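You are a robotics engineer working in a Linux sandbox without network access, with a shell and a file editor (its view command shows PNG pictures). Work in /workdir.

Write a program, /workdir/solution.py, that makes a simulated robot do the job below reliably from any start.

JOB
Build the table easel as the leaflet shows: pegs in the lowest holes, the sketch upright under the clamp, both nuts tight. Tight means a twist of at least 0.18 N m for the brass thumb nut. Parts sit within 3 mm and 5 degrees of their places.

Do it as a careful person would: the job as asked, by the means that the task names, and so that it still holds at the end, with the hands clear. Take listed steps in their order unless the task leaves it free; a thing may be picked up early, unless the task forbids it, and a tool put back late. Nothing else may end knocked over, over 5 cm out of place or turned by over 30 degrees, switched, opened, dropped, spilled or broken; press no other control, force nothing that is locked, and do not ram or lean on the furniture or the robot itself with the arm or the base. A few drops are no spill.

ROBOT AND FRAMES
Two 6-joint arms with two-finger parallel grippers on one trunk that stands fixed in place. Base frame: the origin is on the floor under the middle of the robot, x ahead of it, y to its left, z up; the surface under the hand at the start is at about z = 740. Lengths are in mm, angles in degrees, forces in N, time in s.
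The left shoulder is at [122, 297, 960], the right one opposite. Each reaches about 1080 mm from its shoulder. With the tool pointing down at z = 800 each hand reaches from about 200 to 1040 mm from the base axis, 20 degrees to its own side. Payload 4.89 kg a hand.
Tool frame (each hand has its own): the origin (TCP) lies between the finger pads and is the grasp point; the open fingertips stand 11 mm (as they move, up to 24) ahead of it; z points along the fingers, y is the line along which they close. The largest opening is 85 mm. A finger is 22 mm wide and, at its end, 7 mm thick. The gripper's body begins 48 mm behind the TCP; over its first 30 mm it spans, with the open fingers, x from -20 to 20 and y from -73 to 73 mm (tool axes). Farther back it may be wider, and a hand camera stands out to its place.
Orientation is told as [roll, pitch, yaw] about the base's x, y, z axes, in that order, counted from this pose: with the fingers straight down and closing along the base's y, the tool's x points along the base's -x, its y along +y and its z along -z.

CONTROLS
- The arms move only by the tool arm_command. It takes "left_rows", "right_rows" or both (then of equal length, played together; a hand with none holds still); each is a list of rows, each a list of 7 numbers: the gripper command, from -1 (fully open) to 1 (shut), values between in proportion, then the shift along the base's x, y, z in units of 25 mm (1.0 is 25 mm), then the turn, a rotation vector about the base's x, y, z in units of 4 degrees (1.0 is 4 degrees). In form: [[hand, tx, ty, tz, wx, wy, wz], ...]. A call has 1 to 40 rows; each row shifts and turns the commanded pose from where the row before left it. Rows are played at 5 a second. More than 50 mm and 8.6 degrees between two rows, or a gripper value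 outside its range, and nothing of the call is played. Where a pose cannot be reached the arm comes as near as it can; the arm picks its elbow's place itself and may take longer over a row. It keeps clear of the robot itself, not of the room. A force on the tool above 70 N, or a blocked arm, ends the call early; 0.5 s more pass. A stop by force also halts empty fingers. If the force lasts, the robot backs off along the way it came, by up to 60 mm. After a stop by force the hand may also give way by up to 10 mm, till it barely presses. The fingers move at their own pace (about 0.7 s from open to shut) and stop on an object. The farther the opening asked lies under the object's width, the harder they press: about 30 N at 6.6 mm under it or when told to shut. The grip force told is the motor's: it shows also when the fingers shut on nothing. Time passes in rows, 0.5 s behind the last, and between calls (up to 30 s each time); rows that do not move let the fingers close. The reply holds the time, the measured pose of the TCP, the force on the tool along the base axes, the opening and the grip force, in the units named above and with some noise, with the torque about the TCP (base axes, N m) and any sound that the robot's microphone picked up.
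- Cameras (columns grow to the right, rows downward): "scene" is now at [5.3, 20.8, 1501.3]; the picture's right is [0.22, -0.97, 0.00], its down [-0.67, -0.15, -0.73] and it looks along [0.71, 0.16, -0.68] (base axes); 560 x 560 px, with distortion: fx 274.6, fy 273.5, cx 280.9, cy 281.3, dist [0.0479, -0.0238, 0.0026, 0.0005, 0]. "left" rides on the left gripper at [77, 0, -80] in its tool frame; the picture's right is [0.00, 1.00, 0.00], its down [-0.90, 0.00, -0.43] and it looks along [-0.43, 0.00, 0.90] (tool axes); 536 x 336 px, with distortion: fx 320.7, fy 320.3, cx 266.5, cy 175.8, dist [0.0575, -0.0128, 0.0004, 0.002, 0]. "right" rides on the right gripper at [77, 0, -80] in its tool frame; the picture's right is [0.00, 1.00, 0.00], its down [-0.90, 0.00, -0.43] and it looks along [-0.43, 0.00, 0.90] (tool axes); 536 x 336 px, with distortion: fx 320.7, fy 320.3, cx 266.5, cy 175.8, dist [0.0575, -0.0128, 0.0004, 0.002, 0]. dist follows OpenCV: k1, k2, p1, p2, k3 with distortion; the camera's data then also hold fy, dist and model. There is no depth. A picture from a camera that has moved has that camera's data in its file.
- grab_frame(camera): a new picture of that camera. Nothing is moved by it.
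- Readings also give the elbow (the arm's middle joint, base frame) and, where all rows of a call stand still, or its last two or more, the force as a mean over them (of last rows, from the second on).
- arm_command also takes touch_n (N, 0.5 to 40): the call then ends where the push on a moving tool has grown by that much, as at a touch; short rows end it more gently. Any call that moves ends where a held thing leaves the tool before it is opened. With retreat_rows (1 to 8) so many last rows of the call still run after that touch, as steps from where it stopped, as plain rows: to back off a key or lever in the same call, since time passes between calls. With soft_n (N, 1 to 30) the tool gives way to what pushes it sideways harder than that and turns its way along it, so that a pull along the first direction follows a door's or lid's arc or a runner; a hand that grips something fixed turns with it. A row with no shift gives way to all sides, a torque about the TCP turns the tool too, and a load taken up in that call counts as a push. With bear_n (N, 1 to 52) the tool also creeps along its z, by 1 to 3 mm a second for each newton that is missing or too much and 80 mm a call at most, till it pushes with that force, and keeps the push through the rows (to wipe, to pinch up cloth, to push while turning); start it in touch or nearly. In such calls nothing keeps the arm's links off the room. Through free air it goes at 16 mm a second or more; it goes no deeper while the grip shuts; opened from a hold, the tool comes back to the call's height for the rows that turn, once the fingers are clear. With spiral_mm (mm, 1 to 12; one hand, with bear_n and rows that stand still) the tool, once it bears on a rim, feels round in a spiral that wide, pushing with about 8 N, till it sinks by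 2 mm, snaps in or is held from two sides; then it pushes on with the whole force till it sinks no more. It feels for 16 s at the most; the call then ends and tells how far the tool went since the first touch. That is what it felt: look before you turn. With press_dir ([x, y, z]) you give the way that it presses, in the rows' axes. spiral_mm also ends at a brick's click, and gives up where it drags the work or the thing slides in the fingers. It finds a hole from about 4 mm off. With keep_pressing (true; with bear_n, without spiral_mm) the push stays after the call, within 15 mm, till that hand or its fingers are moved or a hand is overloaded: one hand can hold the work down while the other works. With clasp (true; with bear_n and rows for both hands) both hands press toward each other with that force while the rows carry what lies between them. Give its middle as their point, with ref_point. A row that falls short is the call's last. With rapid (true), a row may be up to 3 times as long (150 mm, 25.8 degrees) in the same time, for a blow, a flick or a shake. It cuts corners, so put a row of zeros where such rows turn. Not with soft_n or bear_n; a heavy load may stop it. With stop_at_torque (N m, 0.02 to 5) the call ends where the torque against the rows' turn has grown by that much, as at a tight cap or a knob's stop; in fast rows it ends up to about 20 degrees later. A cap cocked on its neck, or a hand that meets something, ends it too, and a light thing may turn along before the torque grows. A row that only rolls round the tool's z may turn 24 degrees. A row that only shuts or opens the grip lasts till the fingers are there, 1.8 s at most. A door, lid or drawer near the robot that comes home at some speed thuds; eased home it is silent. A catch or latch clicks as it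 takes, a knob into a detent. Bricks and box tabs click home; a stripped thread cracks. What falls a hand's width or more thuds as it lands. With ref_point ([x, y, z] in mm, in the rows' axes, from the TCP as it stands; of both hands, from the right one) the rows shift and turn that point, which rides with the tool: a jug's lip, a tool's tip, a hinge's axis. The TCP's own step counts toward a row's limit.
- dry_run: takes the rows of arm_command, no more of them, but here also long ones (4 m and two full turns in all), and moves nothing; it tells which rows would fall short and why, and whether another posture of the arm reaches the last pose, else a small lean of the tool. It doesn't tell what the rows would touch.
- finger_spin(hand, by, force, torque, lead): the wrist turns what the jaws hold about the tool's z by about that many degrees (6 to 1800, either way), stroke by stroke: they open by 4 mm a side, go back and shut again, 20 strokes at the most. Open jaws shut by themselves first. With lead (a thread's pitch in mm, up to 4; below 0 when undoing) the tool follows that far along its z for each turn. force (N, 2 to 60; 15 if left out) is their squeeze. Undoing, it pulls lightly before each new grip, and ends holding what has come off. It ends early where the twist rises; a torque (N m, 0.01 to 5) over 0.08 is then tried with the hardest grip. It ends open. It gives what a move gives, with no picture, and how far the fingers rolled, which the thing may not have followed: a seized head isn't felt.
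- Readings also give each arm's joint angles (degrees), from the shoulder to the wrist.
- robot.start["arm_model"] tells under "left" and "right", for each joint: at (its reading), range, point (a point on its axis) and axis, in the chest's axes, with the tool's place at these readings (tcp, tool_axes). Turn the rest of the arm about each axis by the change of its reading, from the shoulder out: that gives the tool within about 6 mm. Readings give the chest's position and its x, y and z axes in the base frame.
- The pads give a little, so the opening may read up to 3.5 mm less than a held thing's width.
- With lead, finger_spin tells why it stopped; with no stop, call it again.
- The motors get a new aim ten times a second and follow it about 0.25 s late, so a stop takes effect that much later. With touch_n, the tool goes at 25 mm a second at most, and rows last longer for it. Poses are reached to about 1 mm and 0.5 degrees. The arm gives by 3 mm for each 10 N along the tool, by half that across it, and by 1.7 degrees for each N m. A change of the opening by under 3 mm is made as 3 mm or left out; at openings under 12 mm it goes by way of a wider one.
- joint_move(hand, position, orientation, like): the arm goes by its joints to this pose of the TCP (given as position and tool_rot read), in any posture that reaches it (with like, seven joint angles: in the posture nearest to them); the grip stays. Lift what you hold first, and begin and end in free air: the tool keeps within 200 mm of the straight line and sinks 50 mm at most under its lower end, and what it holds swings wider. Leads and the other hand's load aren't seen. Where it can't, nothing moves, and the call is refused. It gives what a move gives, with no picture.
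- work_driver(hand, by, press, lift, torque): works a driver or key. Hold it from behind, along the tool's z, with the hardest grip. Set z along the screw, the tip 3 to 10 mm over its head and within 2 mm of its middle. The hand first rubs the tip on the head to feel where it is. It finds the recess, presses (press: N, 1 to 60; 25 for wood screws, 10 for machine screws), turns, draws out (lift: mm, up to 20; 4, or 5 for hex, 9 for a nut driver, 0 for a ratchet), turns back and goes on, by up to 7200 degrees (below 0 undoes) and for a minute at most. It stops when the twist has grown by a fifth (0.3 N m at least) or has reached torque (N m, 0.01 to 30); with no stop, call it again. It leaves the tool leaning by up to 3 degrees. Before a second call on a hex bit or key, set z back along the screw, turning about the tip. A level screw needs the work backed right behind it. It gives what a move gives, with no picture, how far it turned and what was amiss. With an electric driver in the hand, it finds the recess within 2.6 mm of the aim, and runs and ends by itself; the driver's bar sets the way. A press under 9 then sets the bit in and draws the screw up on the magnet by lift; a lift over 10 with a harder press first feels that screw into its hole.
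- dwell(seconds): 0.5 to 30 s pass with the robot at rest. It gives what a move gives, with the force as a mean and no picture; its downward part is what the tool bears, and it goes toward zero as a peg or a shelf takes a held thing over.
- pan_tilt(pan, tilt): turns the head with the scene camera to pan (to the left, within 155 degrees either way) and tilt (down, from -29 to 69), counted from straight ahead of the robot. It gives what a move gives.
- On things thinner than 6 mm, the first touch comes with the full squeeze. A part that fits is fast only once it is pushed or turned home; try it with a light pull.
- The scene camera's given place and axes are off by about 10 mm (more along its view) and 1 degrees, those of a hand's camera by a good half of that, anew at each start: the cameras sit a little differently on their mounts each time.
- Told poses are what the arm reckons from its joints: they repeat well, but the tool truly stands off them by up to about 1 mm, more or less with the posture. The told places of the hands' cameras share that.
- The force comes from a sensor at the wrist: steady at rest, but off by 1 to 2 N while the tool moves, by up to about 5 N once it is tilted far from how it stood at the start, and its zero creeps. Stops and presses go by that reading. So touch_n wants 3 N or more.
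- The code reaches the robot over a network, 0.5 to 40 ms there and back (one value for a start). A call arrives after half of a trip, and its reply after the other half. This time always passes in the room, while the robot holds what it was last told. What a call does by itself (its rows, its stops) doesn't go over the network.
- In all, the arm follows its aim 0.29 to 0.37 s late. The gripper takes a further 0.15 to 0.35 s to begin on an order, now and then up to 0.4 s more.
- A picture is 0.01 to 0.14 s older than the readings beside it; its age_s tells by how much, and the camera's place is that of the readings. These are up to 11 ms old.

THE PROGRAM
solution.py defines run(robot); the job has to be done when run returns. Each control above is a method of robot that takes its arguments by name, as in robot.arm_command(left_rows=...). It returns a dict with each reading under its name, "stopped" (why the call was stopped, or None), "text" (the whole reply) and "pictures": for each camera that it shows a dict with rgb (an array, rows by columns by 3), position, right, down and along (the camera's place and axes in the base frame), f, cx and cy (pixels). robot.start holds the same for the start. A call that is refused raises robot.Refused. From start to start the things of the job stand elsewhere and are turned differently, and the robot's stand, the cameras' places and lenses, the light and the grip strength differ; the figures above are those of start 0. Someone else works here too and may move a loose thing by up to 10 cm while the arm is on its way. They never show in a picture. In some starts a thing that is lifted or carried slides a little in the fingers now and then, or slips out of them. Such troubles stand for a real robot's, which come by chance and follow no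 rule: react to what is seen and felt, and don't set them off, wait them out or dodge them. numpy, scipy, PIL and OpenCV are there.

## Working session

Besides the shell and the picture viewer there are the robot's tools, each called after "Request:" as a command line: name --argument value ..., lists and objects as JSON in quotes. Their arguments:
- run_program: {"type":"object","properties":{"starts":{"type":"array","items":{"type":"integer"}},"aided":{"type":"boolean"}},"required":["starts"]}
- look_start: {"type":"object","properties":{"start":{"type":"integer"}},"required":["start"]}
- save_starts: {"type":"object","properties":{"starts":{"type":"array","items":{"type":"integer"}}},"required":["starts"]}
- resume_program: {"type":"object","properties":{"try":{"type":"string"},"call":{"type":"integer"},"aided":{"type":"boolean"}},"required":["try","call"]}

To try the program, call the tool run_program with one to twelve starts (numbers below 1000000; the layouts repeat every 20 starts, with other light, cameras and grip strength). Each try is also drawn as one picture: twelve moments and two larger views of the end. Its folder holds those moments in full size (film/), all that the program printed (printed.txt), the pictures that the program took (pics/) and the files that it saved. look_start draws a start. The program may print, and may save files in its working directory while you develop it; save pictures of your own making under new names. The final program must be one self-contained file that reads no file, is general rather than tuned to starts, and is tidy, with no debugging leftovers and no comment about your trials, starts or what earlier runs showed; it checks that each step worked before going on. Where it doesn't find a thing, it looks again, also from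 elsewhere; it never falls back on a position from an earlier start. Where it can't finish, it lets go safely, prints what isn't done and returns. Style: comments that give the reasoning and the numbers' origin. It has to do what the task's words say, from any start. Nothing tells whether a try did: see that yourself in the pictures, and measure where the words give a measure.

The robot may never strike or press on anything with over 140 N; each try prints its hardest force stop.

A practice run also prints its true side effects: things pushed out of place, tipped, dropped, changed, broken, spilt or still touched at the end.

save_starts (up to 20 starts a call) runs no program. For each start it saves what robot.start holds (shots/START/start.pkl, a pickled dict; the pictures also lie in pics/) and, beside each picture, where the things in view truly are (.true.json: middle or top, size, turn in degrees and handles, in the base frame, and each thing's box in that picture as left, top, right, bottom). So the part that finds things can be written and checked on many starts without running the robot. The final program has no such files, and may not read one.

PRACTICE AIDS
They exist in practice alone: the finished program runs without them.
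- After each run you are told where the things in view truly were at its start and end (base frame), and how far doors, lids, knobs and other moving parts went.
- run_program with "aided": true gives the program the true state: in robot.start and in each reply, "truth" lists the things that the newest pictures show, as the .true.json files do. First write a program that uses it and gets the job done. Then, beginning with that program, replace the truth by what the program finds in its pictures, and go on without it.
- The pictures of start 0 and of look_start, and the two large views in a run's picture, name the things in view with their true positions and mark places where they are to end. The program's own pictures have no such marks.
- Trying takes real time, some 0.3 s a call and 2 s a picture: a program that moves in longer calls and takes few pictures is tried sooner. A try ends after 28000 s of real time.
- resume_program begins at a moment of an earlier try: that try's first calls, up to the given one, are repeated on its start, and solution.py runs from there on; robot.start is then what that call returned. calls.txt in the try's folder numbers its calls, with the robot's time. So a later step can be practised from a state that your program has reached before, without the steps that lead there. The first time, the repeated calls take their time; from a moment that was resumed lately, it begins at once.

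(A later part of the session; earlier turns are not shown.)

Request:
run_program --starts '[83,84]' --aided true

```text
start 83: the program ran to its end; ended at 1215 s after 565 calls; force stops 0; side effects: none; picture: runs/036_start83/film.png
truly, at the start (base frame, mm): easel base middle [697.0, 21.0, 770.0], turned -61.0 degrees; canvas ledge middle [695.0, 394.0, 749.0], turned 89.0 degrees; sketched canvas middle [832.0, -257.0, 811.0], turned -76.0 degrees; canvas clamp middle [789.0, 333.0, 749.0], turned -89.0 degrees; top rail middle [853.0, 297.0, 746.0], turned -91.0 degrees; steel water cup middle [726.0, -384.0, 765.0], turned -4.0 degrees; easel upright middle [537.0, 342.0, 748.0], turned 12.0 degrees; ledge peg middle [878.0, -40.0, 764.0], turned -96.0 degrees; brass washer middle [568.0, -176.0, 769.0], turned -89.0 degrees; easel upright middle [610.0, 311.0, 748.0], turned 2.0 degrees; ledge peg middle [899.0, -111.0, 764.0], turned 118.0 degrees; brass washer middle [569.0, -231.0, 769.0], turned -89.0 degrees; brass thumb nut middle [567.0, -306.0, 767.0], turned -89.0 degrees; brass thumb nut middle [623.0, -305.0, 767.0], turned -89.0 degrees; small parts block middle [593.0, -246.0, 754.0], turned -89.0 degrees; canvas holder middle [832.0, -257.0, 755.0], turned -76.0 degrees
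truly, at the end (base frame, mm): easel base middle [595.0, 0.0, 770.0], turned -90.0 degrees; canvas ledge middle [624.0, 0.0, 846.0], turned -90.0 degrees; sketched canvas middle [628.0, 3.0, 912.0], turned -90.0 degrees; canvas clamp middle [648.0, 1.0, 976.0], turned -90.0 degrees; top rail middle [662.0, 1.0, 999.0], turned -90.0 degrees; steel water cup middle [545.0, -82.0, 774.0], turned -33.0 degrees; easel upright middle [640.0, 60.0, 888.0], turned -92.0 degrees; ledge peg middle [613.0, 61.0, 831.0], turned 101.0 degrees; brass washer middle [663.0, 60.0, 1006.0], turned -154.0 degrees; easel upright middle [641.0, -59.0, 888.0], turned -91.0 degrees; ledge peg middle [614.0, -59.0, 831.0], turned -86.0 degrees; brass washer middle [664.0, -59.0, 1005.0], turned 20.0 degrees; brass thumb nut middle [664.0, 60.0, 1014.0], turned 61.0 degrees; brass thumb nut middle [664.0, -59.0, 1014.0], turned -93.0 degrees
The easel is built.

start 84: the program ran to its end; ended at 1306 s after 589 calls; force stops 0; side effects: none; picture: runs/036_start84/film.png
truly, at the start (base frame, mm): easel base middle [846.0, 64.0, 770.0], turned -88.0 degrees; canvas ledge middle [810.0, 353.0, 749.0], turned -107.0 degrees; sketched canvas middle [860.0, -167.0, 811.0], turned -92.0 degrees; canvas clamp middle [907.0, 445.0, 749.0], turned 89.0 degrees; top rail middle [965.0, 323.0, 746.0], turned 90.0 degrees; steel water cup middle [645.0, 161.0, 765.0], turned -95.0 degrees; easel upright middle [635.0, 396.0, 748.0], turned 5.0 degrees; ledge peg middle [1038.0, 72.0, 764.0], turned -67.0 degrees; brass washer middle [700.0, -121.0, 769.0], turned -92.0 degrees; easel upright middle [708.0, 421.0, 748.0], turned 4.0 degrees; ledge peg middle [619.0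, -163.0, 764.0], turned 67.0 degrees; brass washer middle [698.0, -176.0, 769.0], turned -92.0 degrees; brass thumb nut middle [691.0, -250.0, 767.0], turned -92.0 degrees; brass thumb nut middle [747.0, -252.0, 767.0], turned -92.0 degrees; small parts block middle [721.0, -191.0, 754.0], turned -92.0 degrees; canvas holder middle [860.0, -167.0, 755.0], turned -92.0 degrees
truly, at the end (base frame, mm): easel base middle [665.0, 101.0, 770.0], turned -90.0 degrees; canvas ledge middle [695.0, 101.0, 845.0], turned -90.0 degrees; sketched canvas middle [701.0, 100.0, 912.0], turned -90.0 degrees; canvas clamp middle [721.0, 101.0, 976.0], turned -90.0 degrees; top rail middle [735.0, 101.0, 998.0], turned -90.0 degrees; steel water cup middle [616.0, 19.0, 774.0], turned -68.0 degrees; easel upright middle [712.0, 41.0, 888.0], turned -90.0 degrees; ledge peg middle [684.0, 41.0, 831.0], turned 69.0 degrees; easel upright middle [712.0, 161.0, 888.0], turned -90.0 degrees; ledge peg middle [685.0, 161.0, 831.0], turned -68.0 degrees; brass washer middle [735.0, 41.0, 1005.0], turned -159.0 degrees; brass thumb nut middle [737.0, 160.0, 1014.0], turned -44.0 degrees; brass thumb nut middle [737.0, 41.0, 1014.0], turned 20.0 degrees
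The easel is built.
```

```bash
cd /workdir/runs; for s in 83 84; do awk '/ABSENT TEST/{on=1; printf "\n%s: ",$4} on&&/  result/{match($0,/\] [0-9.]+ \[.*/); printf "%s | ",substr($0,RSTART+2)} /ABSENT (RESULT|TROUBLE)/{on=0; $1="";printf "%s",$0}' 036_start$s/log.txt; echo;  echo "$s: $(awk '/take washer|take nut/{k=$3;printf " |%s ",k} /take cup/{k=""} /  mate/ && k!=""{for(i=1;i<=NF;i++) if($i=="top") printf "%s ",$(i-1)}' 036_start$s/log.txt)"; grep -c stuck 036_start$s/log.txt; done
```

```text
upright: 0.06 [0.06, 0.07, 0.1] | 0.13 [0.13, 0.11, 0.13] |  ABSENT RESULT upright None
upright: 0.16 [0.16, 0.19, 0.23] | 0.20 [0.2, 0.22, 0.2] |  ABSENT RESULT upright None
peg: 0.33 [0.33, 0.25, 0.2] | 0.44 [0.44, 0.34, 0.37] |  ABSENT RESULT peg None
peg: 0.33 [0.33, 0.25, 0.21] | 0.31 [0.31, 0.28, 0.26] |  ABSENT RESULT peg None
ledge: 0.30 [0.3, 0.24, 0.23] | 0.29 [0.29, 0.27, 0.27] |  ABSENT RESULT ledge None
canvas: 0.42 [0.42, 0.44, 0.49] | 0.28 [0.28, 0.34, 0.32] |  ABSENT RESULT canvas None
clamp: 0.40 [0.4, 0.39, 0.46] | 0.29 [0.29, 0.31, 0.38] |  ABSENT RESULT clamp None
rail: 0.49 [0.49, 0.45, 0.43] |  ABSENT RESULT rail 0.42
washer: 0.39 [0.39, 0.39, 0.45] | 0.42 [0.42, 0.37, 0.46] |  ABSENT RESULT washer None
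washer: 0.23 [0.23, 0.25, 0.25] | 0.35 [0.35, 0.24, 0.26] |  ABSENT RESULT washer None
nut: 0.36 [0.36, 0.4, 0.29] | 0.37 [0.37, 0.33, 0.3] |  ABSENT RESULT nut None
nut: 0.30 [0.3, 0.27, 0.22] | 0.30 [0.3, 0.24, 0.23] |  ABSENT RESULT nut None
cup: 0.13 [0.13, 0.11, 0.13] | 0.18 [0.18, 0.19, 0.2] |  ABSENT RESULT cup None
83:  |washer 0.00 0.53 0.49 0.53  |washer 0.70 0.78 0.75 0.74  |nut 0.52 0.66 0.62  |nut 0.80 0.74 0.74 
3

upright: 0.07 [0.07, 0.15, 0.08] | 0.17 [0.17, 0.13, 0.17] |  ABSENT RESULT upright None
upright: 0.04 [0.04, 0.06, 0.06] | 0.15 [0.15, 0.17, 0.18] |  ABSENT RESULT upright None
peg: 0.26 [0.26, 0.22, 0.18] | 0.30 [0.3, 0.24, 0.27] |  ABSENT RESULT peg None
peg: 0.19 [0.19, 0.26, 0.18] | 0.39 [0.39, 0.35, 0.36] |  ABSENT RESULT peg None
ledge: 0.16 [0.16, 0.16, 0.17] | 0.25 [0.25, 0.23, 0.23] |  ABSENT RESULT ledge None
canvas: 0.42 [0.42, 0.41, 0.37] | 0.21 [0.21, 0.3, 0.25] |  ABSENT RESULT canvas None
clamp: 0.53 [0.17, 0.1, 0.53] |  ABSENT RESULT clamp 9.28
rail: 0.48 [0.48, 0.36, 0.38] |  ABSENT RESULT rail -1.49
washer: 0.14 [0.14, 0.17, 0.26] | 0.31 [0.31, 0.25, 0.24] |  ABSENT RESULT washer None
washer: 0.24 [0.24, 0.24, 0.37] | 0.30 [0.3, 0.36, 0.31] |  ABSENT RESULT washer None
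nut: 0.32 [0.32, 0.27, 0.3] | 0.31 [0.31, 0.19, 0.19] |  ABSENT RESULT nut None
nut: 0.30 [0.3, 0.27, 0.35] | 0.35 [0.35, 0.32, 0.19] |  ABSENT RESULT nut None
cup: 0.18 [0.18, 0.08, 0.09] | 0.18 [0.18, 0.18, 0.21] |  ABSENT RESULT cup None
84:  |washer 0.00 0.47 0.77 0.71  |washer 0.00 0.53 0.49 0.59  |nut  |nut 0.87 0.80 0.74  |nut  |nut 0.60 0.68 
2
```

```bash
cd /workdir/runs; cat 03[56]_start*/log.txt | awk '/ABSENT TEST/{ab=1} /ABSENT RES/{ab=0} / take /{k=$3} !ab&&/  result/{match($0,/\] [0-9.]+ \[/); v[k]=v[k]" "substr($0,RSTART+2,4)} END{for(k in v) print k,v[k]}' | python3 -c "
import sys
for l in sys.stdin:
    k,*v=l.split(); v=sorted(v); print(k,len(v),v[:6],v[len(v)//2])"; grep -h -B9 -A1 "stuck" 036_start8[34]/log.txt | grep "stuck\|mate\|in hand" | cut -c1-110; cd ../dev; python3 - <<'E'
from vw import *
from mont import mont
ims=[]
for run in ('036_start83','036_start84'):
    fs=[p for p in sorted(glob.glob(f'/workdir/runs/{run}/v*.pkl')) for d in [pickle.load(open(p,'rb'))] if any(t[3] is not None and t[0]=='washer' for t in d['things'])]
    for f in fs[1:4]+fs[5:8]:
        W,arm,v=load(None,f); m=min(W.built(['upright']),key=lambda t:np.linalg.norm(apply(t.pose,(0,0,POST))-arm.pose[:3,3])); v.load=arm.load.solids()
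        ims.append(zoom(v,[m],apply(m.pose,(0,0,POST+16)),33,4,W.solids([m,arm.load])))
mont(ims,'/workdir/m0.png',6,1)
E
```

```text
ledge 13 ['0.66', '0.78', '0.79', '0.82', '0.82', '0.85'] 0.85
nut 22 ['0.76', '0.85', '0.86', '0.86', '0.86', '0.87'] 0.89
washer 26 ['0.43', '0.71', '0.75', '0.75', '0.76', '0.79'] 0.84
rail 13 ['0.73', '0.82', '0.83', '0.86', '0.87', '0.88'] 0.88
upright 28 ['0.86', '0.86', '0.87', '0.89', '0.89', '0.89'] 0.92
cup 10 ['0.79', '0.79', '0.81', '0.81', '0.82', '0.84'] 0.84
clamp 13 ['0.74', '0.81', '0.82', '0.84', '0.84', '0.85'] 0.87
canvas 15 ['0.62', '0.72', '0.81', '0.87', '0.87', '0.87'] 0.87
peg 28 ['0.52', '0.57', '0.63', '0.70', '0.72', '0.72'] 0.80
 494.4   in hand [ 0.   -0.09 -0.05  0.   -0.    0.05] 0.42
 494.4   mate [-0.03 -0.   -0.    0.01 -0.01 -0.  ] 0.44 top [-0.06 -0.05 -0.  ]
 494.4   mate [ 0.06 -0.07  0.4  -0.06  0.   -0.02] 0.75 top [0.06 0.14 0.4 ]
 500.2   stuck 0 0 6.11
 652.3   in hand [ 1.07  0.07 -0.03  0.    0.   -0.  ] 0.76
 652.3   mate [-0.01 -0.05 -0.1   0.05 -0.01  0.  ] 0.49 top [ 0.79  0.3  -0.1 ]
 654.0   in hand [ 1.17  0.03 -0.03  0.    0.   -0.  ] 0.73
 654.0   mate [ 0.01  0.01 -0.07 -0.01  0.01 -0.  ] 0.53 top [ 0.83  0.35 -0.18]
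 661.6   stuck 0 0 9.92
 668.5   stuck 1.90 0.00 9.89
1274.9   in hand [-0.41 -0.05 -0.14  0.   -0.02 -0.  ] 0.90
1274.9   mate [-0.1   0.05  0.29 -0.12  0.02 -0.04] 0.94 top [-0.  0.  0.]
1281.9   stuck 0 0 7.40
1289.3   stuck 1.90 0.00 7.50
```

View /workdir/m0.png

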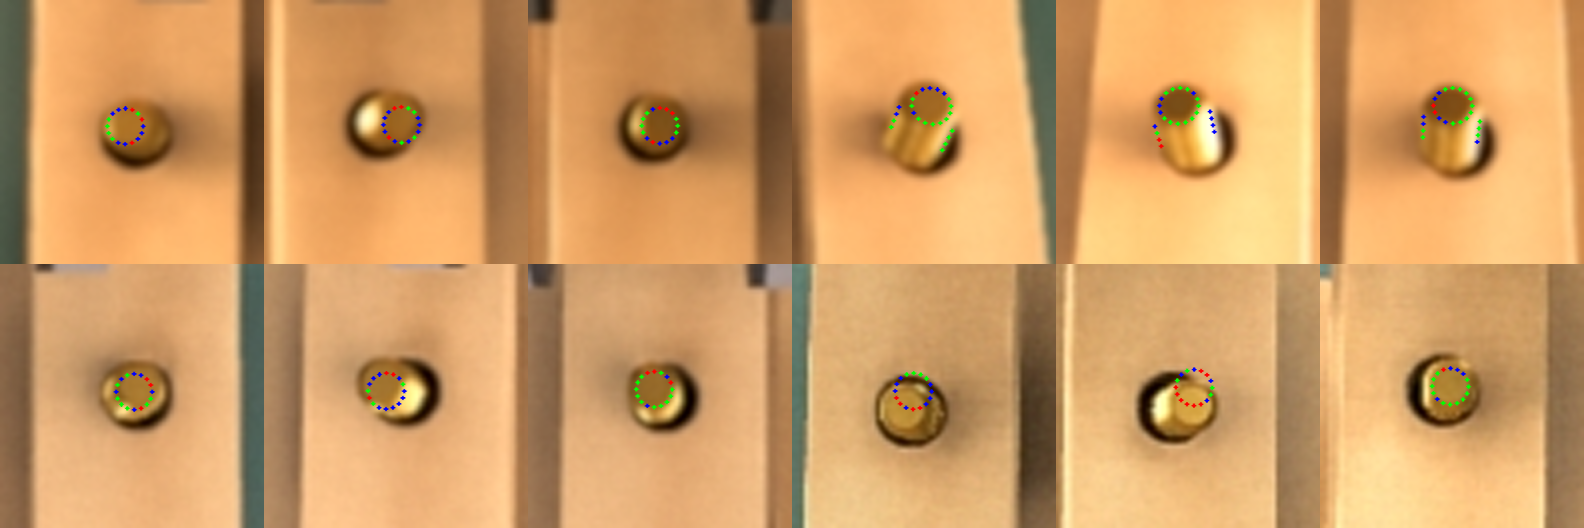

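```bash
cd /workdir/dev && sed -n 54,78p p2_shapes.py; sed -n 1,112p p3_parts.py
```

```text
    def seen_from(self, eye):
        """The edge points that face an eye given in the shape's frame, with tangents and worths."""
        if not isinstance(self.samples, np.ndarray):
            self.samples = np.array(self.samples).reshape(-1, 13)
        s = self.samples
        to_eye = unit(eye - s[:, :3])
        facing = np.c_[(s[:, 7:10] * to_eye).sum(1), (s[:, 10:] * to_eye).sum(1)]
        blunt = np.abs((s[:, 7:10] * s[:, 10:]).sum(1) - 0.9) < 0.09     # these show only as an outline
        s = s[(facing.max(1) > 0.12) & ~(blunt & (facing.min(1) > 0))]
        rows = [s[:, :7]]
        for pose, z0, z1, r0, r1 in self.rounds:
            e = apply(inv(pose), eye)
            dist = np.hypot(e[0], e[1])
            r_eye = r0 + (r1 - r0) * (e[2] - z0) / (z1 - z0)
            if dist < 1.2 * abs(r_eye) + 0.2 * abs(e[2] - z0):
                continue
            t = np.linspace(0.1, 0.9, max(4, int((z1 - z0) / 2)))[:, None]
            for side in (-1, 1):
                a = np.arctan2(e[1], e[0]) + side * np.arccos(r_eye / dist)
                p0, p1 = apply(pose, [[r * np.cos(a), r * np.sin(a), z] for r, z in ((r0, z0), (r1, z1))])
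                rows.append(np.c_[p0 + t * (p1 - p0), np.tile([*unit(p1 - p0), 1], (len(t), 1))])
        rows = np.vstack(rows)
        return rows[:, :3], rows[:, 3:6], rows[:, 6]




# ---------------------------------------------------------------------------
# The kit. Sizes were measured on the parts; places follow the leaflet.
# In each part's frame x runs along the easel's width, -y is the front and z is up.
# ---------------------------------------------------------------------------
SPAN = 60.0             # the uprights stand this far to each side of the middle
PLATE = 19.8            # the top of the base's plate, which stands on low feet
SOCKET_DEPTH = 36.0
POST = 235.0            # an upright's wood; its stud goes on to STUD_TIP
STUD_TIP = 257.0
LOW_HOLE = 68.0         # the lowest of three peg holes, 35 mm apart
BOARD = 12.0            # thickness of ledge, clamp and rail
LEDGE_Z = LOW_HOLE + 7  # the ledge lies on the pegs' 14 mm heads
CANVAS = np.array([178.0, 16.0, 127.0])
SOCKETS = shift(0, 28.6, 57.3) @ rx(-10)            # top of the base's block, leaning back
FEET = SOCKETS @ shift(0, 0, -SOCKET_DEPTH)         # the sockets' floors
# A socket is 0.5 mm wider than its upright, which therefore sags back by 0.8 degrees more.
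EASEL = FEET @ shift(0, 0, SOCKET_DEPTH / 2) @ rx(-0.8) @ shift(0, 0, -SOCKET_DEPTH / 2)
RECESS = shift(82, -50, PLATE)
FLIP = rx(180)
ROUND = ("peg", "washer", "nut", "cup")
SEATS = {                                           # where the block keeps its small parts
    "nut": [shift(60, -28, 20), shift(60, 28, 20)],
    "washer": [shift(-70, -24, 28), shift(-15, -24, 28)],
    "peg": [shift(-70, 24, 4), shift(-15, 24, 4)],
}


def base_shape():
    s = Shape()
    s.box((240, 160, 17), shift(0, 0, PLATE - 8.5))
    s.solids.append((shift(0, 0, 1.5), np.array([110.0, 70.0, 1.5])))
    s.box((190, 38, 44), SOCKETS @ shift(0, 0, -22), skip=("-z",))
    for side in (-1, 1):
        s.rim(SOCKETS @ shift(side * SPAN), 22.5, 16.5)
    s.ring(RECESS, 44.4)
    return s


def upright_shape():
    s = Shape()
    s.box((22, 16, POST - 8), shift(0, 0, POST / 2), skip=("-z", "+z"))
    for z, up in ((0, -1), (POST, 1)):      # the ends have chamfers 2 mm wide and 4 mm high
        for side in (-1, 1):
            s.edge((-11, 8 * side, z - 4 * up), (11, 8 * side, z - 4 * up), side * Y, unit((0, 2 * side, up)), step=2)
            s.edge((11 * side, -8, z - 4 * up), (11 * side, 8, z - 4 * up), side * X, unit((2 * side, 0, up)), step=2)
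            s.edge((-9, 6 * side, z), (9, 6 * side, z), up * Z, unit((0, 2 * side, up)), step=2)
            s.edge((9 * side, -6, z), (9 * side, 6, z), up * Z, unit((2 * side, 0, up)), step=2)
        s.solids.append((shift(0, 0, z - 2 * up), np.array([9.0, 6.0, 2.0])))
    for k in range(3):
        for side in (-1, 1):
            s.ring(shift(0, 8 * side, LOW_HOLE + 35 * k) @ rx(-90 * side), 8.2)
    s.round(shift(), POST, STUD_TIP - 1, 5.8)
    s.ring(shift(0, 0, STUD_TIP), 3.9, outer=True)      # the flat on the stud's chamfered tip
    s.solids.append((shift(0, 0, (POST + STUD_TIP) / 2 - 1), np.array([2.0, 2.0, 11.5])))
    return s


def slider_shape(length):
    """Ledge or clamp; the origin is on the board's underside, between the square holes."""
    s = Shape()
    for side in (-1, 1):
        s.rim(shift(side * SPAN, 0, BOARD), 23, 17)
        s.rim(shift(side * SPAN) @ FLIP, 23, 17)
    if length == 200:       # the ledge: one lip, on top at the front
        s.box((length, 50, BOARD), shift(0, -9, 6), skip=("-y+z",))
        s.box((length, 3.8, 5.4), shift(0, -32, 14.7), skip=("-z",))
    else:                   # the clamp: two lips underneath
        s.box((length, 50, BOARD), shift(0, -9, 6), skip=("-y-z", "+y-z"))
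        for y in (-32, 14):
            s.box((length, 3.8, 5.4), shift(0, y, -2.7), skip=("+z",))
    return s


def rail_shape():
    s = Shape()
    s.box((170, 24, BOARD), shift(0, 0, 6))
    for side in (-1, 1):
        s.ring(shift(side * SPAN, 0, BOARD), 7.9)
        s.ring(shift(side * SPAN) @ FLIP, 7.9)
    return s


def turned_shape(*sections, bore=None):
    """A round part from (z0, z1, d0, d1) sections; its solids are the inscribed boxes."""
    s = Shape()
    for z0, z1, d0, d1 in sections:
        if z1 - z0 > 3:
            s.round(shift(), z0, z1, d0, d1)
        s.ring(shift(0, 0, z0) @ FLIP, d0, outer=True)
        s.ring(shift(0, 0, z1), d1, outer=True)
        for a in (0, 30, 60):
            s.solids.append((shift(0, 0, (z0 + z1) / 2) @ rz(a), np.array([0.35 * d0, 0.35 * d0, (z1 - z0) / 2])))
    if bore:
        s.ring(shift(0, 0, sections[0][0]) @ FLIP, bore)
        s.ring(shift(0, 0, sections[-1][1]), bore)
    return s


def peg_shape():
    """The origin is at the tip of the 16 mm pin, which tapers over its first 2 mm."""
    s = turned_shape((1.7, 16, 7.7, 7.7), (16.4, 47.7, 13.7, 13.7))
    s.solids.append((shift(0, 0, 1), np.array([1.8, 1.8, 1.0])))
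    return s


def cup_shape():
    s = turned_shape((0, 49.8, 41.5, 48))
    s.ring(shift(0, 0, 49.6), 45)
    s.solids += [(shift(0, 0, 37) @ rz(a), np.array([15.8, 15.8, 11.5])) for a in (0, 30, 60)]
    return s
```

```bash
cd /workdir/dev && cat > t_stud.py <<'E'
from vw import *
import sys,time
g['log']=lambda *a:None; DEV['shots']=False
old=SHAPES['upright']
new=upright_shape(); new.ring(shift(0,0,STUD_TIP-1),5.8,outer=True)
seqs=[]
for run in sorted(glob.glob('/workdir/runs/03[56]_start*'))[int(sys.argv[1])::2]:
    fs=sorted(glob.glob(run+'/v*.pkl')); cur=[]
    for p in fs:
        d=pickle.load(open(p,'rb')); held=[t[0] for t in d['things'] if t[3] is not None]
        if held and held[0] in('washer','nut') and d['tool'][2,3]>960: cur.append(p)
        else:
            if len(cur)>=2 and d['tool'][2,3]>960 and not held: seqs.append((run[-2:],cur,p))
            cur=[]
def once(cur,res,shape,rail):
    W,arm,v0=load(None,cur[0]); th=arm.load
    for t in W.built(['upright']): t.shape=shape
    place=min((p for k,p in STEPS if k==th.kind),key=lambda p:gap(W.base.pose@p,th.pose)[0])
    mate=min(W.built(['upright']),key=lambda t:gap(t.place,place)[0]); views=[]
    for i,p in enumerate(cur):
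        W2,a2,v=load(None,p); v.load=a2.load.solids(); views.append(v)
        if i==0: W.sight_easel(views)
        pivot=mate.pose@shift(0,0,18); sig=(1.2,1.2,.7,.6,.6,.3)
        if rail:
            grp=[mate]+W.built(['rail'])
            move,e=fit(views,grp,pivot,sig,W.solids(grp+[th]),(10,5,2.5))
            for t in grp: t.pose=move@t.pose
            pivot=mate.pose@shift(0,0,STUD_TIP); move,e=fit(views,[mate],pivot,(.7,.7,.3,.01,.01,.01),W.solids([mate,th]),(4,2.5))
            pose=move@mate.pose
        else:
            move,e=fit(views,[mate],pivot,sig,W.solids([mate,th]),(10,5,2.5)); pose=mate.pose=move@mate.pose
    goal=pose@inv(mate.place)@place
    return th.kind,goal,e,W
for s,cur,res in seqs:
    out=[]; truth=None
    for shape,rail in ((old,0),(new,0),(old,1),(new,1)):
        kind,goal,e,W=once(cur,res,shape,rail)
        if truth is None:
            W3,a3,v3=load(None,res); mv,e3=fit([v3],[Thing(kind,goal)],goal,(3,3,.3,.1,.1,.1),W3.solids([t for t in W3.things if t.kind==kind and t.place is None]),(10,5,2.5)); truth=mv@goal
        out.append('%5.1f %5.1f (%.2f)'%(*(inv(truth)@goal)[:2,3],e))
    print(s,kind[:3],len(cur),'%.2f'%e3,' | '.join(out),flush=True)
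E
(python3 t_stud.py 0 > /tmp/a0.txt & python3 t_stud.py 1 > /tmp/a1.txt; wait); cat /tmp/a0.txt /tmp/a1.txt | grep was; python3 - <<'E'
import re,numpy as np
for k in('was','nut'):
    R=np.array([[float(x) for x in re.findall(r'-?\d+\.\d+',l)][1:] for f in('/tmp/a0.txt','/tmp/a1.txt') for l in open(f) if k in l]).reshape(-1,4,3)
    d=np.hypot(R[...,0],R[...,1]); print(k,len(R),np.median(d,0).round(2),np.sqrt((d**2).mean(0)).round(2),d.max(0).round(1))
E
```

```text
71 was 3 0.89   0.5  -1.4 (0.00) |   0.5  -1.4 (0.00) |   0.7  -2.0 (0.00) |   0.7  -2.0 (0.00)
71 was 3 0.76   0.3  -0.8 (0.85) |   0.2  -0.8 (0.76) |   0.8  -0.7 (0.83) |   0.7  -0.8 (0.72)
73 was 3 0.83   0.4   0.5 (0.00) |   0.4   0.5 (0.00) |   0.4  -0.4 (0.00) |   0.4  -0.4 (0.00)
73 was 3 0.69  -0.2  -0.3 (0.90) |  -0.2  -0.3 (0.81) |  -0.7  -0.1 (0.82) |  -0.6  -0.1 (0.78)
75 was 3 0.80   2.3  -0.8 (0.00) |   2.3  -0.8 (0.00) |   1.5  -0.8 (0.00) |   1.5  -0.8 (0.00)
75 was 3 0.80  -0.6   0.3 (0.82) |  -0.5   0.4 (0.75) |  -1.1   0.3 (0.83) |  -1.1   0.4 (0.73)
77 was 3 0.90  -0.5  -0.8 (0.90) |  -0.5  -0.9 (0.84) |  -0.1  -1.1 (0.85) |  -0.1  -1.1 (0.75)
77 was 3 0.83  -0.6  -0.0 (0.83) |  -0.6   0.0 (0.75) |  -1.0  -0.3 (0.79) |  -0.9  -0.2 (0.74)
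79 was 3 0.76   1.0  -1.0 (0.83) |   0.8  -1.0 (0.78) |   0.6  -1.0 (0.85) |   0.6  -1.0 (0.80)
79 was 3 0.90  -0.6   0.0 (0.00) |  -0.2  -0.6 (0.25) |  -0.5   0.3 (0.00) |  -0.3   0.3 (0.40)
81 was 3 0.93  -1.4  -1.1 (0.00) |  -1.4  -1.1 (0.00) |  -1.4  -1.4 (0.00) |  -1.4  -1.4 (0.00)
81 was 3 0.86   0.2  -0.6 (0.00) |   0.2  -0.6 (0.00) |   0.1  -0.4 (0.00) |   0.1  -0.4 (0.00)
83 was 4 0.87  -2.5  -1.0 (0.51) |  -2.0  -0.7 (0.54) |  -2.2  -0.8 (0.59) |  -2.0  -0.7 (0.52)
83 was 4 0.86  -0.4  -0.3 (0.74) |  -0.5  -0.3 (0.68) |  -0.7  -0.2 (0.78) |  -0.6  -0.2 (0.71)
74 was 3 0.89   0.5  -0.7 (0.82) |   0.4  -0.8 (0.80) |   0.5  -0.7 (0.86) |   0.3  -0.7 (0.82)
74 was 3 0.61  -1.1   0.0 (0.88) |  -1.1   0.1 (0.81) |  -1.4   0.1 (0.88) |  -1.3   0.1 (0.83)
76 was 3 0.69  -0.7  -0.8 (0.77) |  -0.7  -0.7 (0.76) |  -0.8  -0.7 (0.78) |  -0.7  -0.6 (0.77)
76 was 3 0.71  -1.0  -0.8 (0.81) |  -0.9  -0.8 (0.75) |  -1.0  -0.8 (0.80) |  -1.0  -0.8 (0.75)
78 was 3 0.84   0.4   0.3 (0.00) |   0.4   0.3 (0.00) |   0.4   0.3 (0.00) |   0.4   0.3 (0.00)
80 was 3 0.81  -0.2  -0.7 (0.80) |  -0.2  -0.6 (0.69) |  -0.8  -0.8 (0.78) |  -0.8  -0.7 (0.71)
80 was 3 0.88  -0.4  -0.9 (0.00) |  -0.4  -0.9 (0.00) |  -0.9  -1.1 (0.00) |  -0.9  -1.1 (0.00)
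82 was 3 0.87   1.3  -1.2 (0.00) |   1.3  -1.2 (0.00) |  -0.5  -1.3 (0.00) |  -0.5  -1.3 (0.00)
82 was 3 0.75  -1.2  -0.4 (0.82) |  -1.3  -0.4 (0.76) |  -1.8  -0.4 (0.78) |  -1.8  -0.3 (0.76)
84 was 4 0.90  -0.2  -0.2 (0.71) |  -0.3  -0.2 (0.74) |  -0.3  -0.3 (0.76) |  -0.4  -0.4 (0.69)
84 was 4 0.85  -0.8  -0.8 (0.61) |  -1.0  -0.6 (0.72) |  -0.7  -0.8 (0.61) |  -1.0  -0.5 (0.67)
was 25 [0.94 0.98 1.1  1.1 ] [1.22 1.17 1.27 1.24] [2.7 2.4 2.3 2.1]
nut 22 [1.16 1.25 1.93 1.61] [1.65 1.88 2.07 1.98] [3.3 3.5 3.4 3.6]
```

```bash
cd /workdir/dev && python3 - <<'E'
from ed import *
f='p9_job.py'
sub(f,'''            if edges > 0.45:
                return goal,''','''            # In one picture, up to half of an absent part's edges fall on those of its mates.
            if edges > (0.47 if look_again else 0.6):
                return goal,''')
sub(f,"(24, 20, 14), (24, -20, 14), (22, 0, 14)], 32)","(24, 36, 14), (24, -36, 14), (22, 0, 14)], 32)")
sub(f,"(24, 20, 14), (24, -20, 14)], 30)","(24, 24, 14), (24, -24, 14)], 30)")
E
grep -n "909.4\|^.*checkpoint 112" /workdir/runs/035_start78/log.txt | cut -c1-80; ls /workdir/runs/035_start78/state*| tail -8; awk '$2>955 && $2<970' /workdir/runs/035_start78/calls.txt | head; python3 build.py resume=035_start78:212
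```

```text
426: 880.7 == checkpoint 112
443: 909.4    # right ['stopped in row 1 (right hand): the held thing left the t
444: 909.4 TROUBLE the washer has slipped out of the fingers 
/workdir/runs/035_start78/state_110.pkl
/workdir/runs/035_start78/state_112.pkl
/workdir/runs/035_start78/state_12.pkl
/workdir/runs/035_start78/state_200.pkl
/workdir/runs/035_start78/state_212.pkl
/workdir/runs/035_start78/state_312.pkl
/workdir/runs/035_start78/state_412.pkl
/workdir/runs/035_start78/state_512.pkl
551 956.5 s arm_command
552 960.8 s arm_command
553 960.9 s grab_frame
554 965.2 s arm_command
555 966.9 s arm_command
556 966.9 s grab_frame
557 968.8 s arm_command
558 968.9 s grab_frame
resume at call [['554', '965.2', 's', 'arm_command']] 965.2
2179 lines
```

```bash
cd /workdir/dev && python3 - <<'E'
from ed import *
sub('x_dev.py',"st=dict(step=step,","st=dict(doubted=W.doubted,block_x=W.block_x,step=step,")
sub('x_dev.py',"    return st['step']","    W.doubted=st.get('doubted',{k for k in COUNTS if W.missing(k)}); W.block_x=st.get('block_x',next((t.pose[:3,0] for t in W.loose('block')),None))\n    return st['step']")
E
python3 build.py resume=035_start78:212
```

```text
resume at call [['554', '965.2', 's', 'arm_command']] 965.2
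2180 lines
```

Request:
resume_program --try "035_start78" --call 554 --aided true

```text
start 78: the program ran to its end; ended at 1397 s after 84 calls; force stops 0; side effects: none; picture: runs/037_start78/film.png
truly, at the start (base frame, mm): easel base middle [787.0, 67.0, 770.0], turned 5.0 degrees; canvas ledge middle [696.0, 429.0, 749.0], turned -97.0 degrees; sketched canvas middle [826.0, -137.0, 811.0], turned -80.0 degrees; canvas clamp middle [782.0, 408.0, 749.0], turned -88.0 degrees; top rail middle [850.0, 396.0, 746.0], turned -89.0 degrees; steel water cup middle [540.0, -180.0, 765.0], turned -5.0 degrees; easel upright middle [528.0, 339.0, 748.0], turned 1.0 degrees; ledge peg middle [571.0, 32.0, 764.0], turned 144.0 degrees; brass washer middle [672.0, -128.0, 769.0], turned -101.0 degrees; easel upright middle [593.0, 429.0, 748.0], turned 0.0 degrees; ledge peg middle [662.0, 272.0, 764.0], turned 9.0 degrees; brass washer middle [661.0, -182.0, 769.0], turned -101.0 degrees; brass thumb nut middle [643.0, -255.0, 767.0], turned -101.0 degrees; brass thumb nut middle [698.0, -265.0, 767.0], turned -101.0 degrees; small parts block middle [682.0, -201.0, 754.0], turned -101.0 degrees; canvas holder middle [826.0, -137.0, 755.0], turned -80.0 degrees
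truly, at the end (base frame, mm): easel base middle [606.0, 39.0, 770.0], turned -70.0 degrees; canvas ledge middle [634.0, 50.0, 845.0], turned -70.0 degrees; sketched canvas middle [640.0, 50.0, 912.0], turned -70.0 degrees; canvas clamp middle [658.0, 58.0, 976.0], turned -70.0 degrees; top rail middle [672.0, 63.0, 998.0], turned -70.0 degrees; steel water cup middle [587.0, -55.0, 774.0], turned -13.0 degrees; easel upright middle [630.0, 111.0, 888.0], turned -70.0 degrees; ledge peg middle [645.0, -10.0, 831.0], turned -71.0 degrees; brass washer middle [693.0, 7.0, 1005.0], turned 123.0 degrees; easel upright middle [671.0, -1.0, 888.0], turned -70.0 degrees; ledge peg middle [604.0, 102.0, 831.0], turned -115.0 degrees; brass thumb nut middle [653.0, 120.0, 1014.0], turned -86.0 degrees; brass thumb nut middle [694.0, 8.0, 1014.0], turned 132.0 degrees
The easel is built.
```

```bash
cd /workdir/dev && cat > z_torque.py <<'E'
_screw=Job.screw
def screw(self,arm,goal):
    ok=_screw(self,arm,goal)
    arm.jaws(0); arm.line(arm.aim,rest=3); t0=arm.torque@arm.pose[:3,2]; p0=arm.pose
    for i in range(10):
        arm.play([arm.aim@rz(.6)]*4); t=arm.torque@arm.pose[:3,2]-t0
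        log('TORQUE',untwist(inv(p0)@arm.pose)[5],t)
        if abs(t)>.5: break
    arm.line(p0,rest=2)
    for i in range(10):
        arm.play([arm.aim@rz(-.6)]*4); t=arm.torque@arm.pose[:3,2]-t0
        log('TORQUE back',untwist(inv(p0)@arm.pose)[5],t)
    return ok
Job.screw=screw
E
python3 build.py resume=035_start81:13 stop=15 z_torque.py
```

```text
resume at call [['362', '599.2', 's', 'arm_command'], ['363', '599.2', 's', 'grab_frame']] 599.2
2196 lines
```

Request:
resume_program --try "035_start81" --call 363 --aided true

```text
start 81: the program ran to its end; ended at 1103 s after 106 calls; force stops 0; side effects: none; picture: runs/038_start81/film.png
truly, at the start (base frame, mm): easel base middle [820.0, -38.0, 770.0], turned -57.0 degrees; canvas ledge middle [789.0, 325.0, 749.0], turned -91.0 degrees; sketched canvas middle [934.0, -282.0, 811.0], turned -60.0 degrees; canvas clamp middle [879.0, 247.0, 749.0], turned -99.0 degrees; top rail middle [975.0, 246.0, 746.0], turned -88.0 degrees; steel water cup middle [635.0, -282.0, 765.0], turned 2.0 degrees; easel upright middle [635.0, 279.0, 748.0], turned 1.0 degrees; ledge peg middle [653.0, -72.0, 764.0], turned 18.0 degrees; brass washer middle [737.0, -239.0, 769.0], turned -83.0 degrees; easel upright middle [686.0, 250.0, 748.0], turned 0.0 degrees; ledge peg middle [637.0, -152.0, 764.0], turned 119.0 degrees; brass washer middle [744.0, -294.0, 769.0], turned -83.0 degrees; brass thumb nut middle [750.0, -369.0, 767.0], turned -83.0 degrees; brass thumb nut middle [806.0, -361.0, 767.0], turned -83.0 degrees; small parts block middle [770.0, -305.0, 754.0], turned -83.0 degrees
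truly, at the end (base frame, mm): easel base middle [665.0, 0.0, 770.0], turned -90.0 degrees; canvas ledge middle [695.0, -1.0, 846.0], turned -90.0 degrees; sketched canvas middle [700.0, -1.0, 912.0], turned -90.0 degrees; canvas clamp middle [720.0, 0.0, 976.0], turned -90.0 degrees; top rail middle [734.0, -1.0, 998.0], turned -90.0 degrees; steel water cup middle [635.0, -282.0, 765.0], turned 2.0 degrees; easel upright middle [712.0, 59.0, 888.0], turned -90.0 degrees; ledge peg middle [684.0, -60.0, 831.0], turned 128.0 degrees; brass washer middle [735.0, 59.0, 1005.0], turned -174.0 degrees; easel upright middle [711.0, -60.0, 888.0], turned -90.0 degrees; ledge peg middle [684.0, 59.0, 831.0], turned 73.0 degrees; brass washer middle [735.0, -61.0, 1005.0], turned -159.0 degrees; brass thumb nut middle [736.0, 59.0, 1014.0], turned -74.0 degrees; brass thumb nut middle [736.0, -60.0, 1014.0], turned 109.0 degrees; small parts block middle [770.0, -305.0, 754.0], turned -83.0 degrees; canvas holder middle [934.0, -282.0, 755.0], turned -60.0 degrees
```

```bash
cd /workdir/runs; grep "TORQUE\|spin" 038_start81/log.txt | awk '{$1="";printf "%s;",$0} /spin/{print ""}' | cut -c1-700 | sed 's/TORQUE//g'
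```

```text
 spin 1800 2.29 41.30 [ 0.62 -1.15 0.96] [ 0.17 0.05 -0.04];
 spin 1800 0.36 40.80 [ 0.03 -1.88 0.96] [ 0.23 -0.04 -0.02];
 spin 1800 0.09 40.80 [ 0.03 -2.15 1.22] [ 0.37 -0.03 -0.08];
  0.29 -0.09;  0.69 -0.16;  1.18 -0.24;  1.69 -0.32;  2.18 -0.31;  2.56 -0.33;  3.48 -0.28;  3.96 -0.29;  4.44 -0.33;  5.46 -0.30;  back -0.44 0.12;  back -1.13 0.17;  back -1.32 0.17;  back -2.01 0.19;  back -2.72 0.20;  back -3.30 0.22;  back -4.11 0.22;  back -4.29 0.22;  back -4.97 0.24;  back -5.56 0.24; spin 1800 2.85 41.30 [ 0.05 0.44 -0.43] [-0.08 -0.01 0.02];
 spin 1800 1.59 40.50 [-0.27 0.64 -0.32] [-0.06 -0.03 0.02];
 spin 1800 1.38 39.70 [ 0.42 0.41 -0.9 ] [-0.05 0.05 0. ];
  0.20 -0.19;  0.59 -0.29;  1.17 -0.30;  1.79 -0.27;  2.27 -0.29;  2.98 -0.30;  3.56 -0.26;  4.05 -0.26;  4.96 -0.24;  5.55 -0.23;  back -0.21 0.12;  back -1.09 0.15;  back -1.41 0.13;  back -2.19 0.14;  back -2.49 0.15;  back -3.29 0.17;  back -3.94 0.21;  back -4.53 0.22;  back -4.93 0.21;  back -5.54 0.22;
```

```bash
cd /workdir/dev && python3 build.py
```

```text
2180 lines
```

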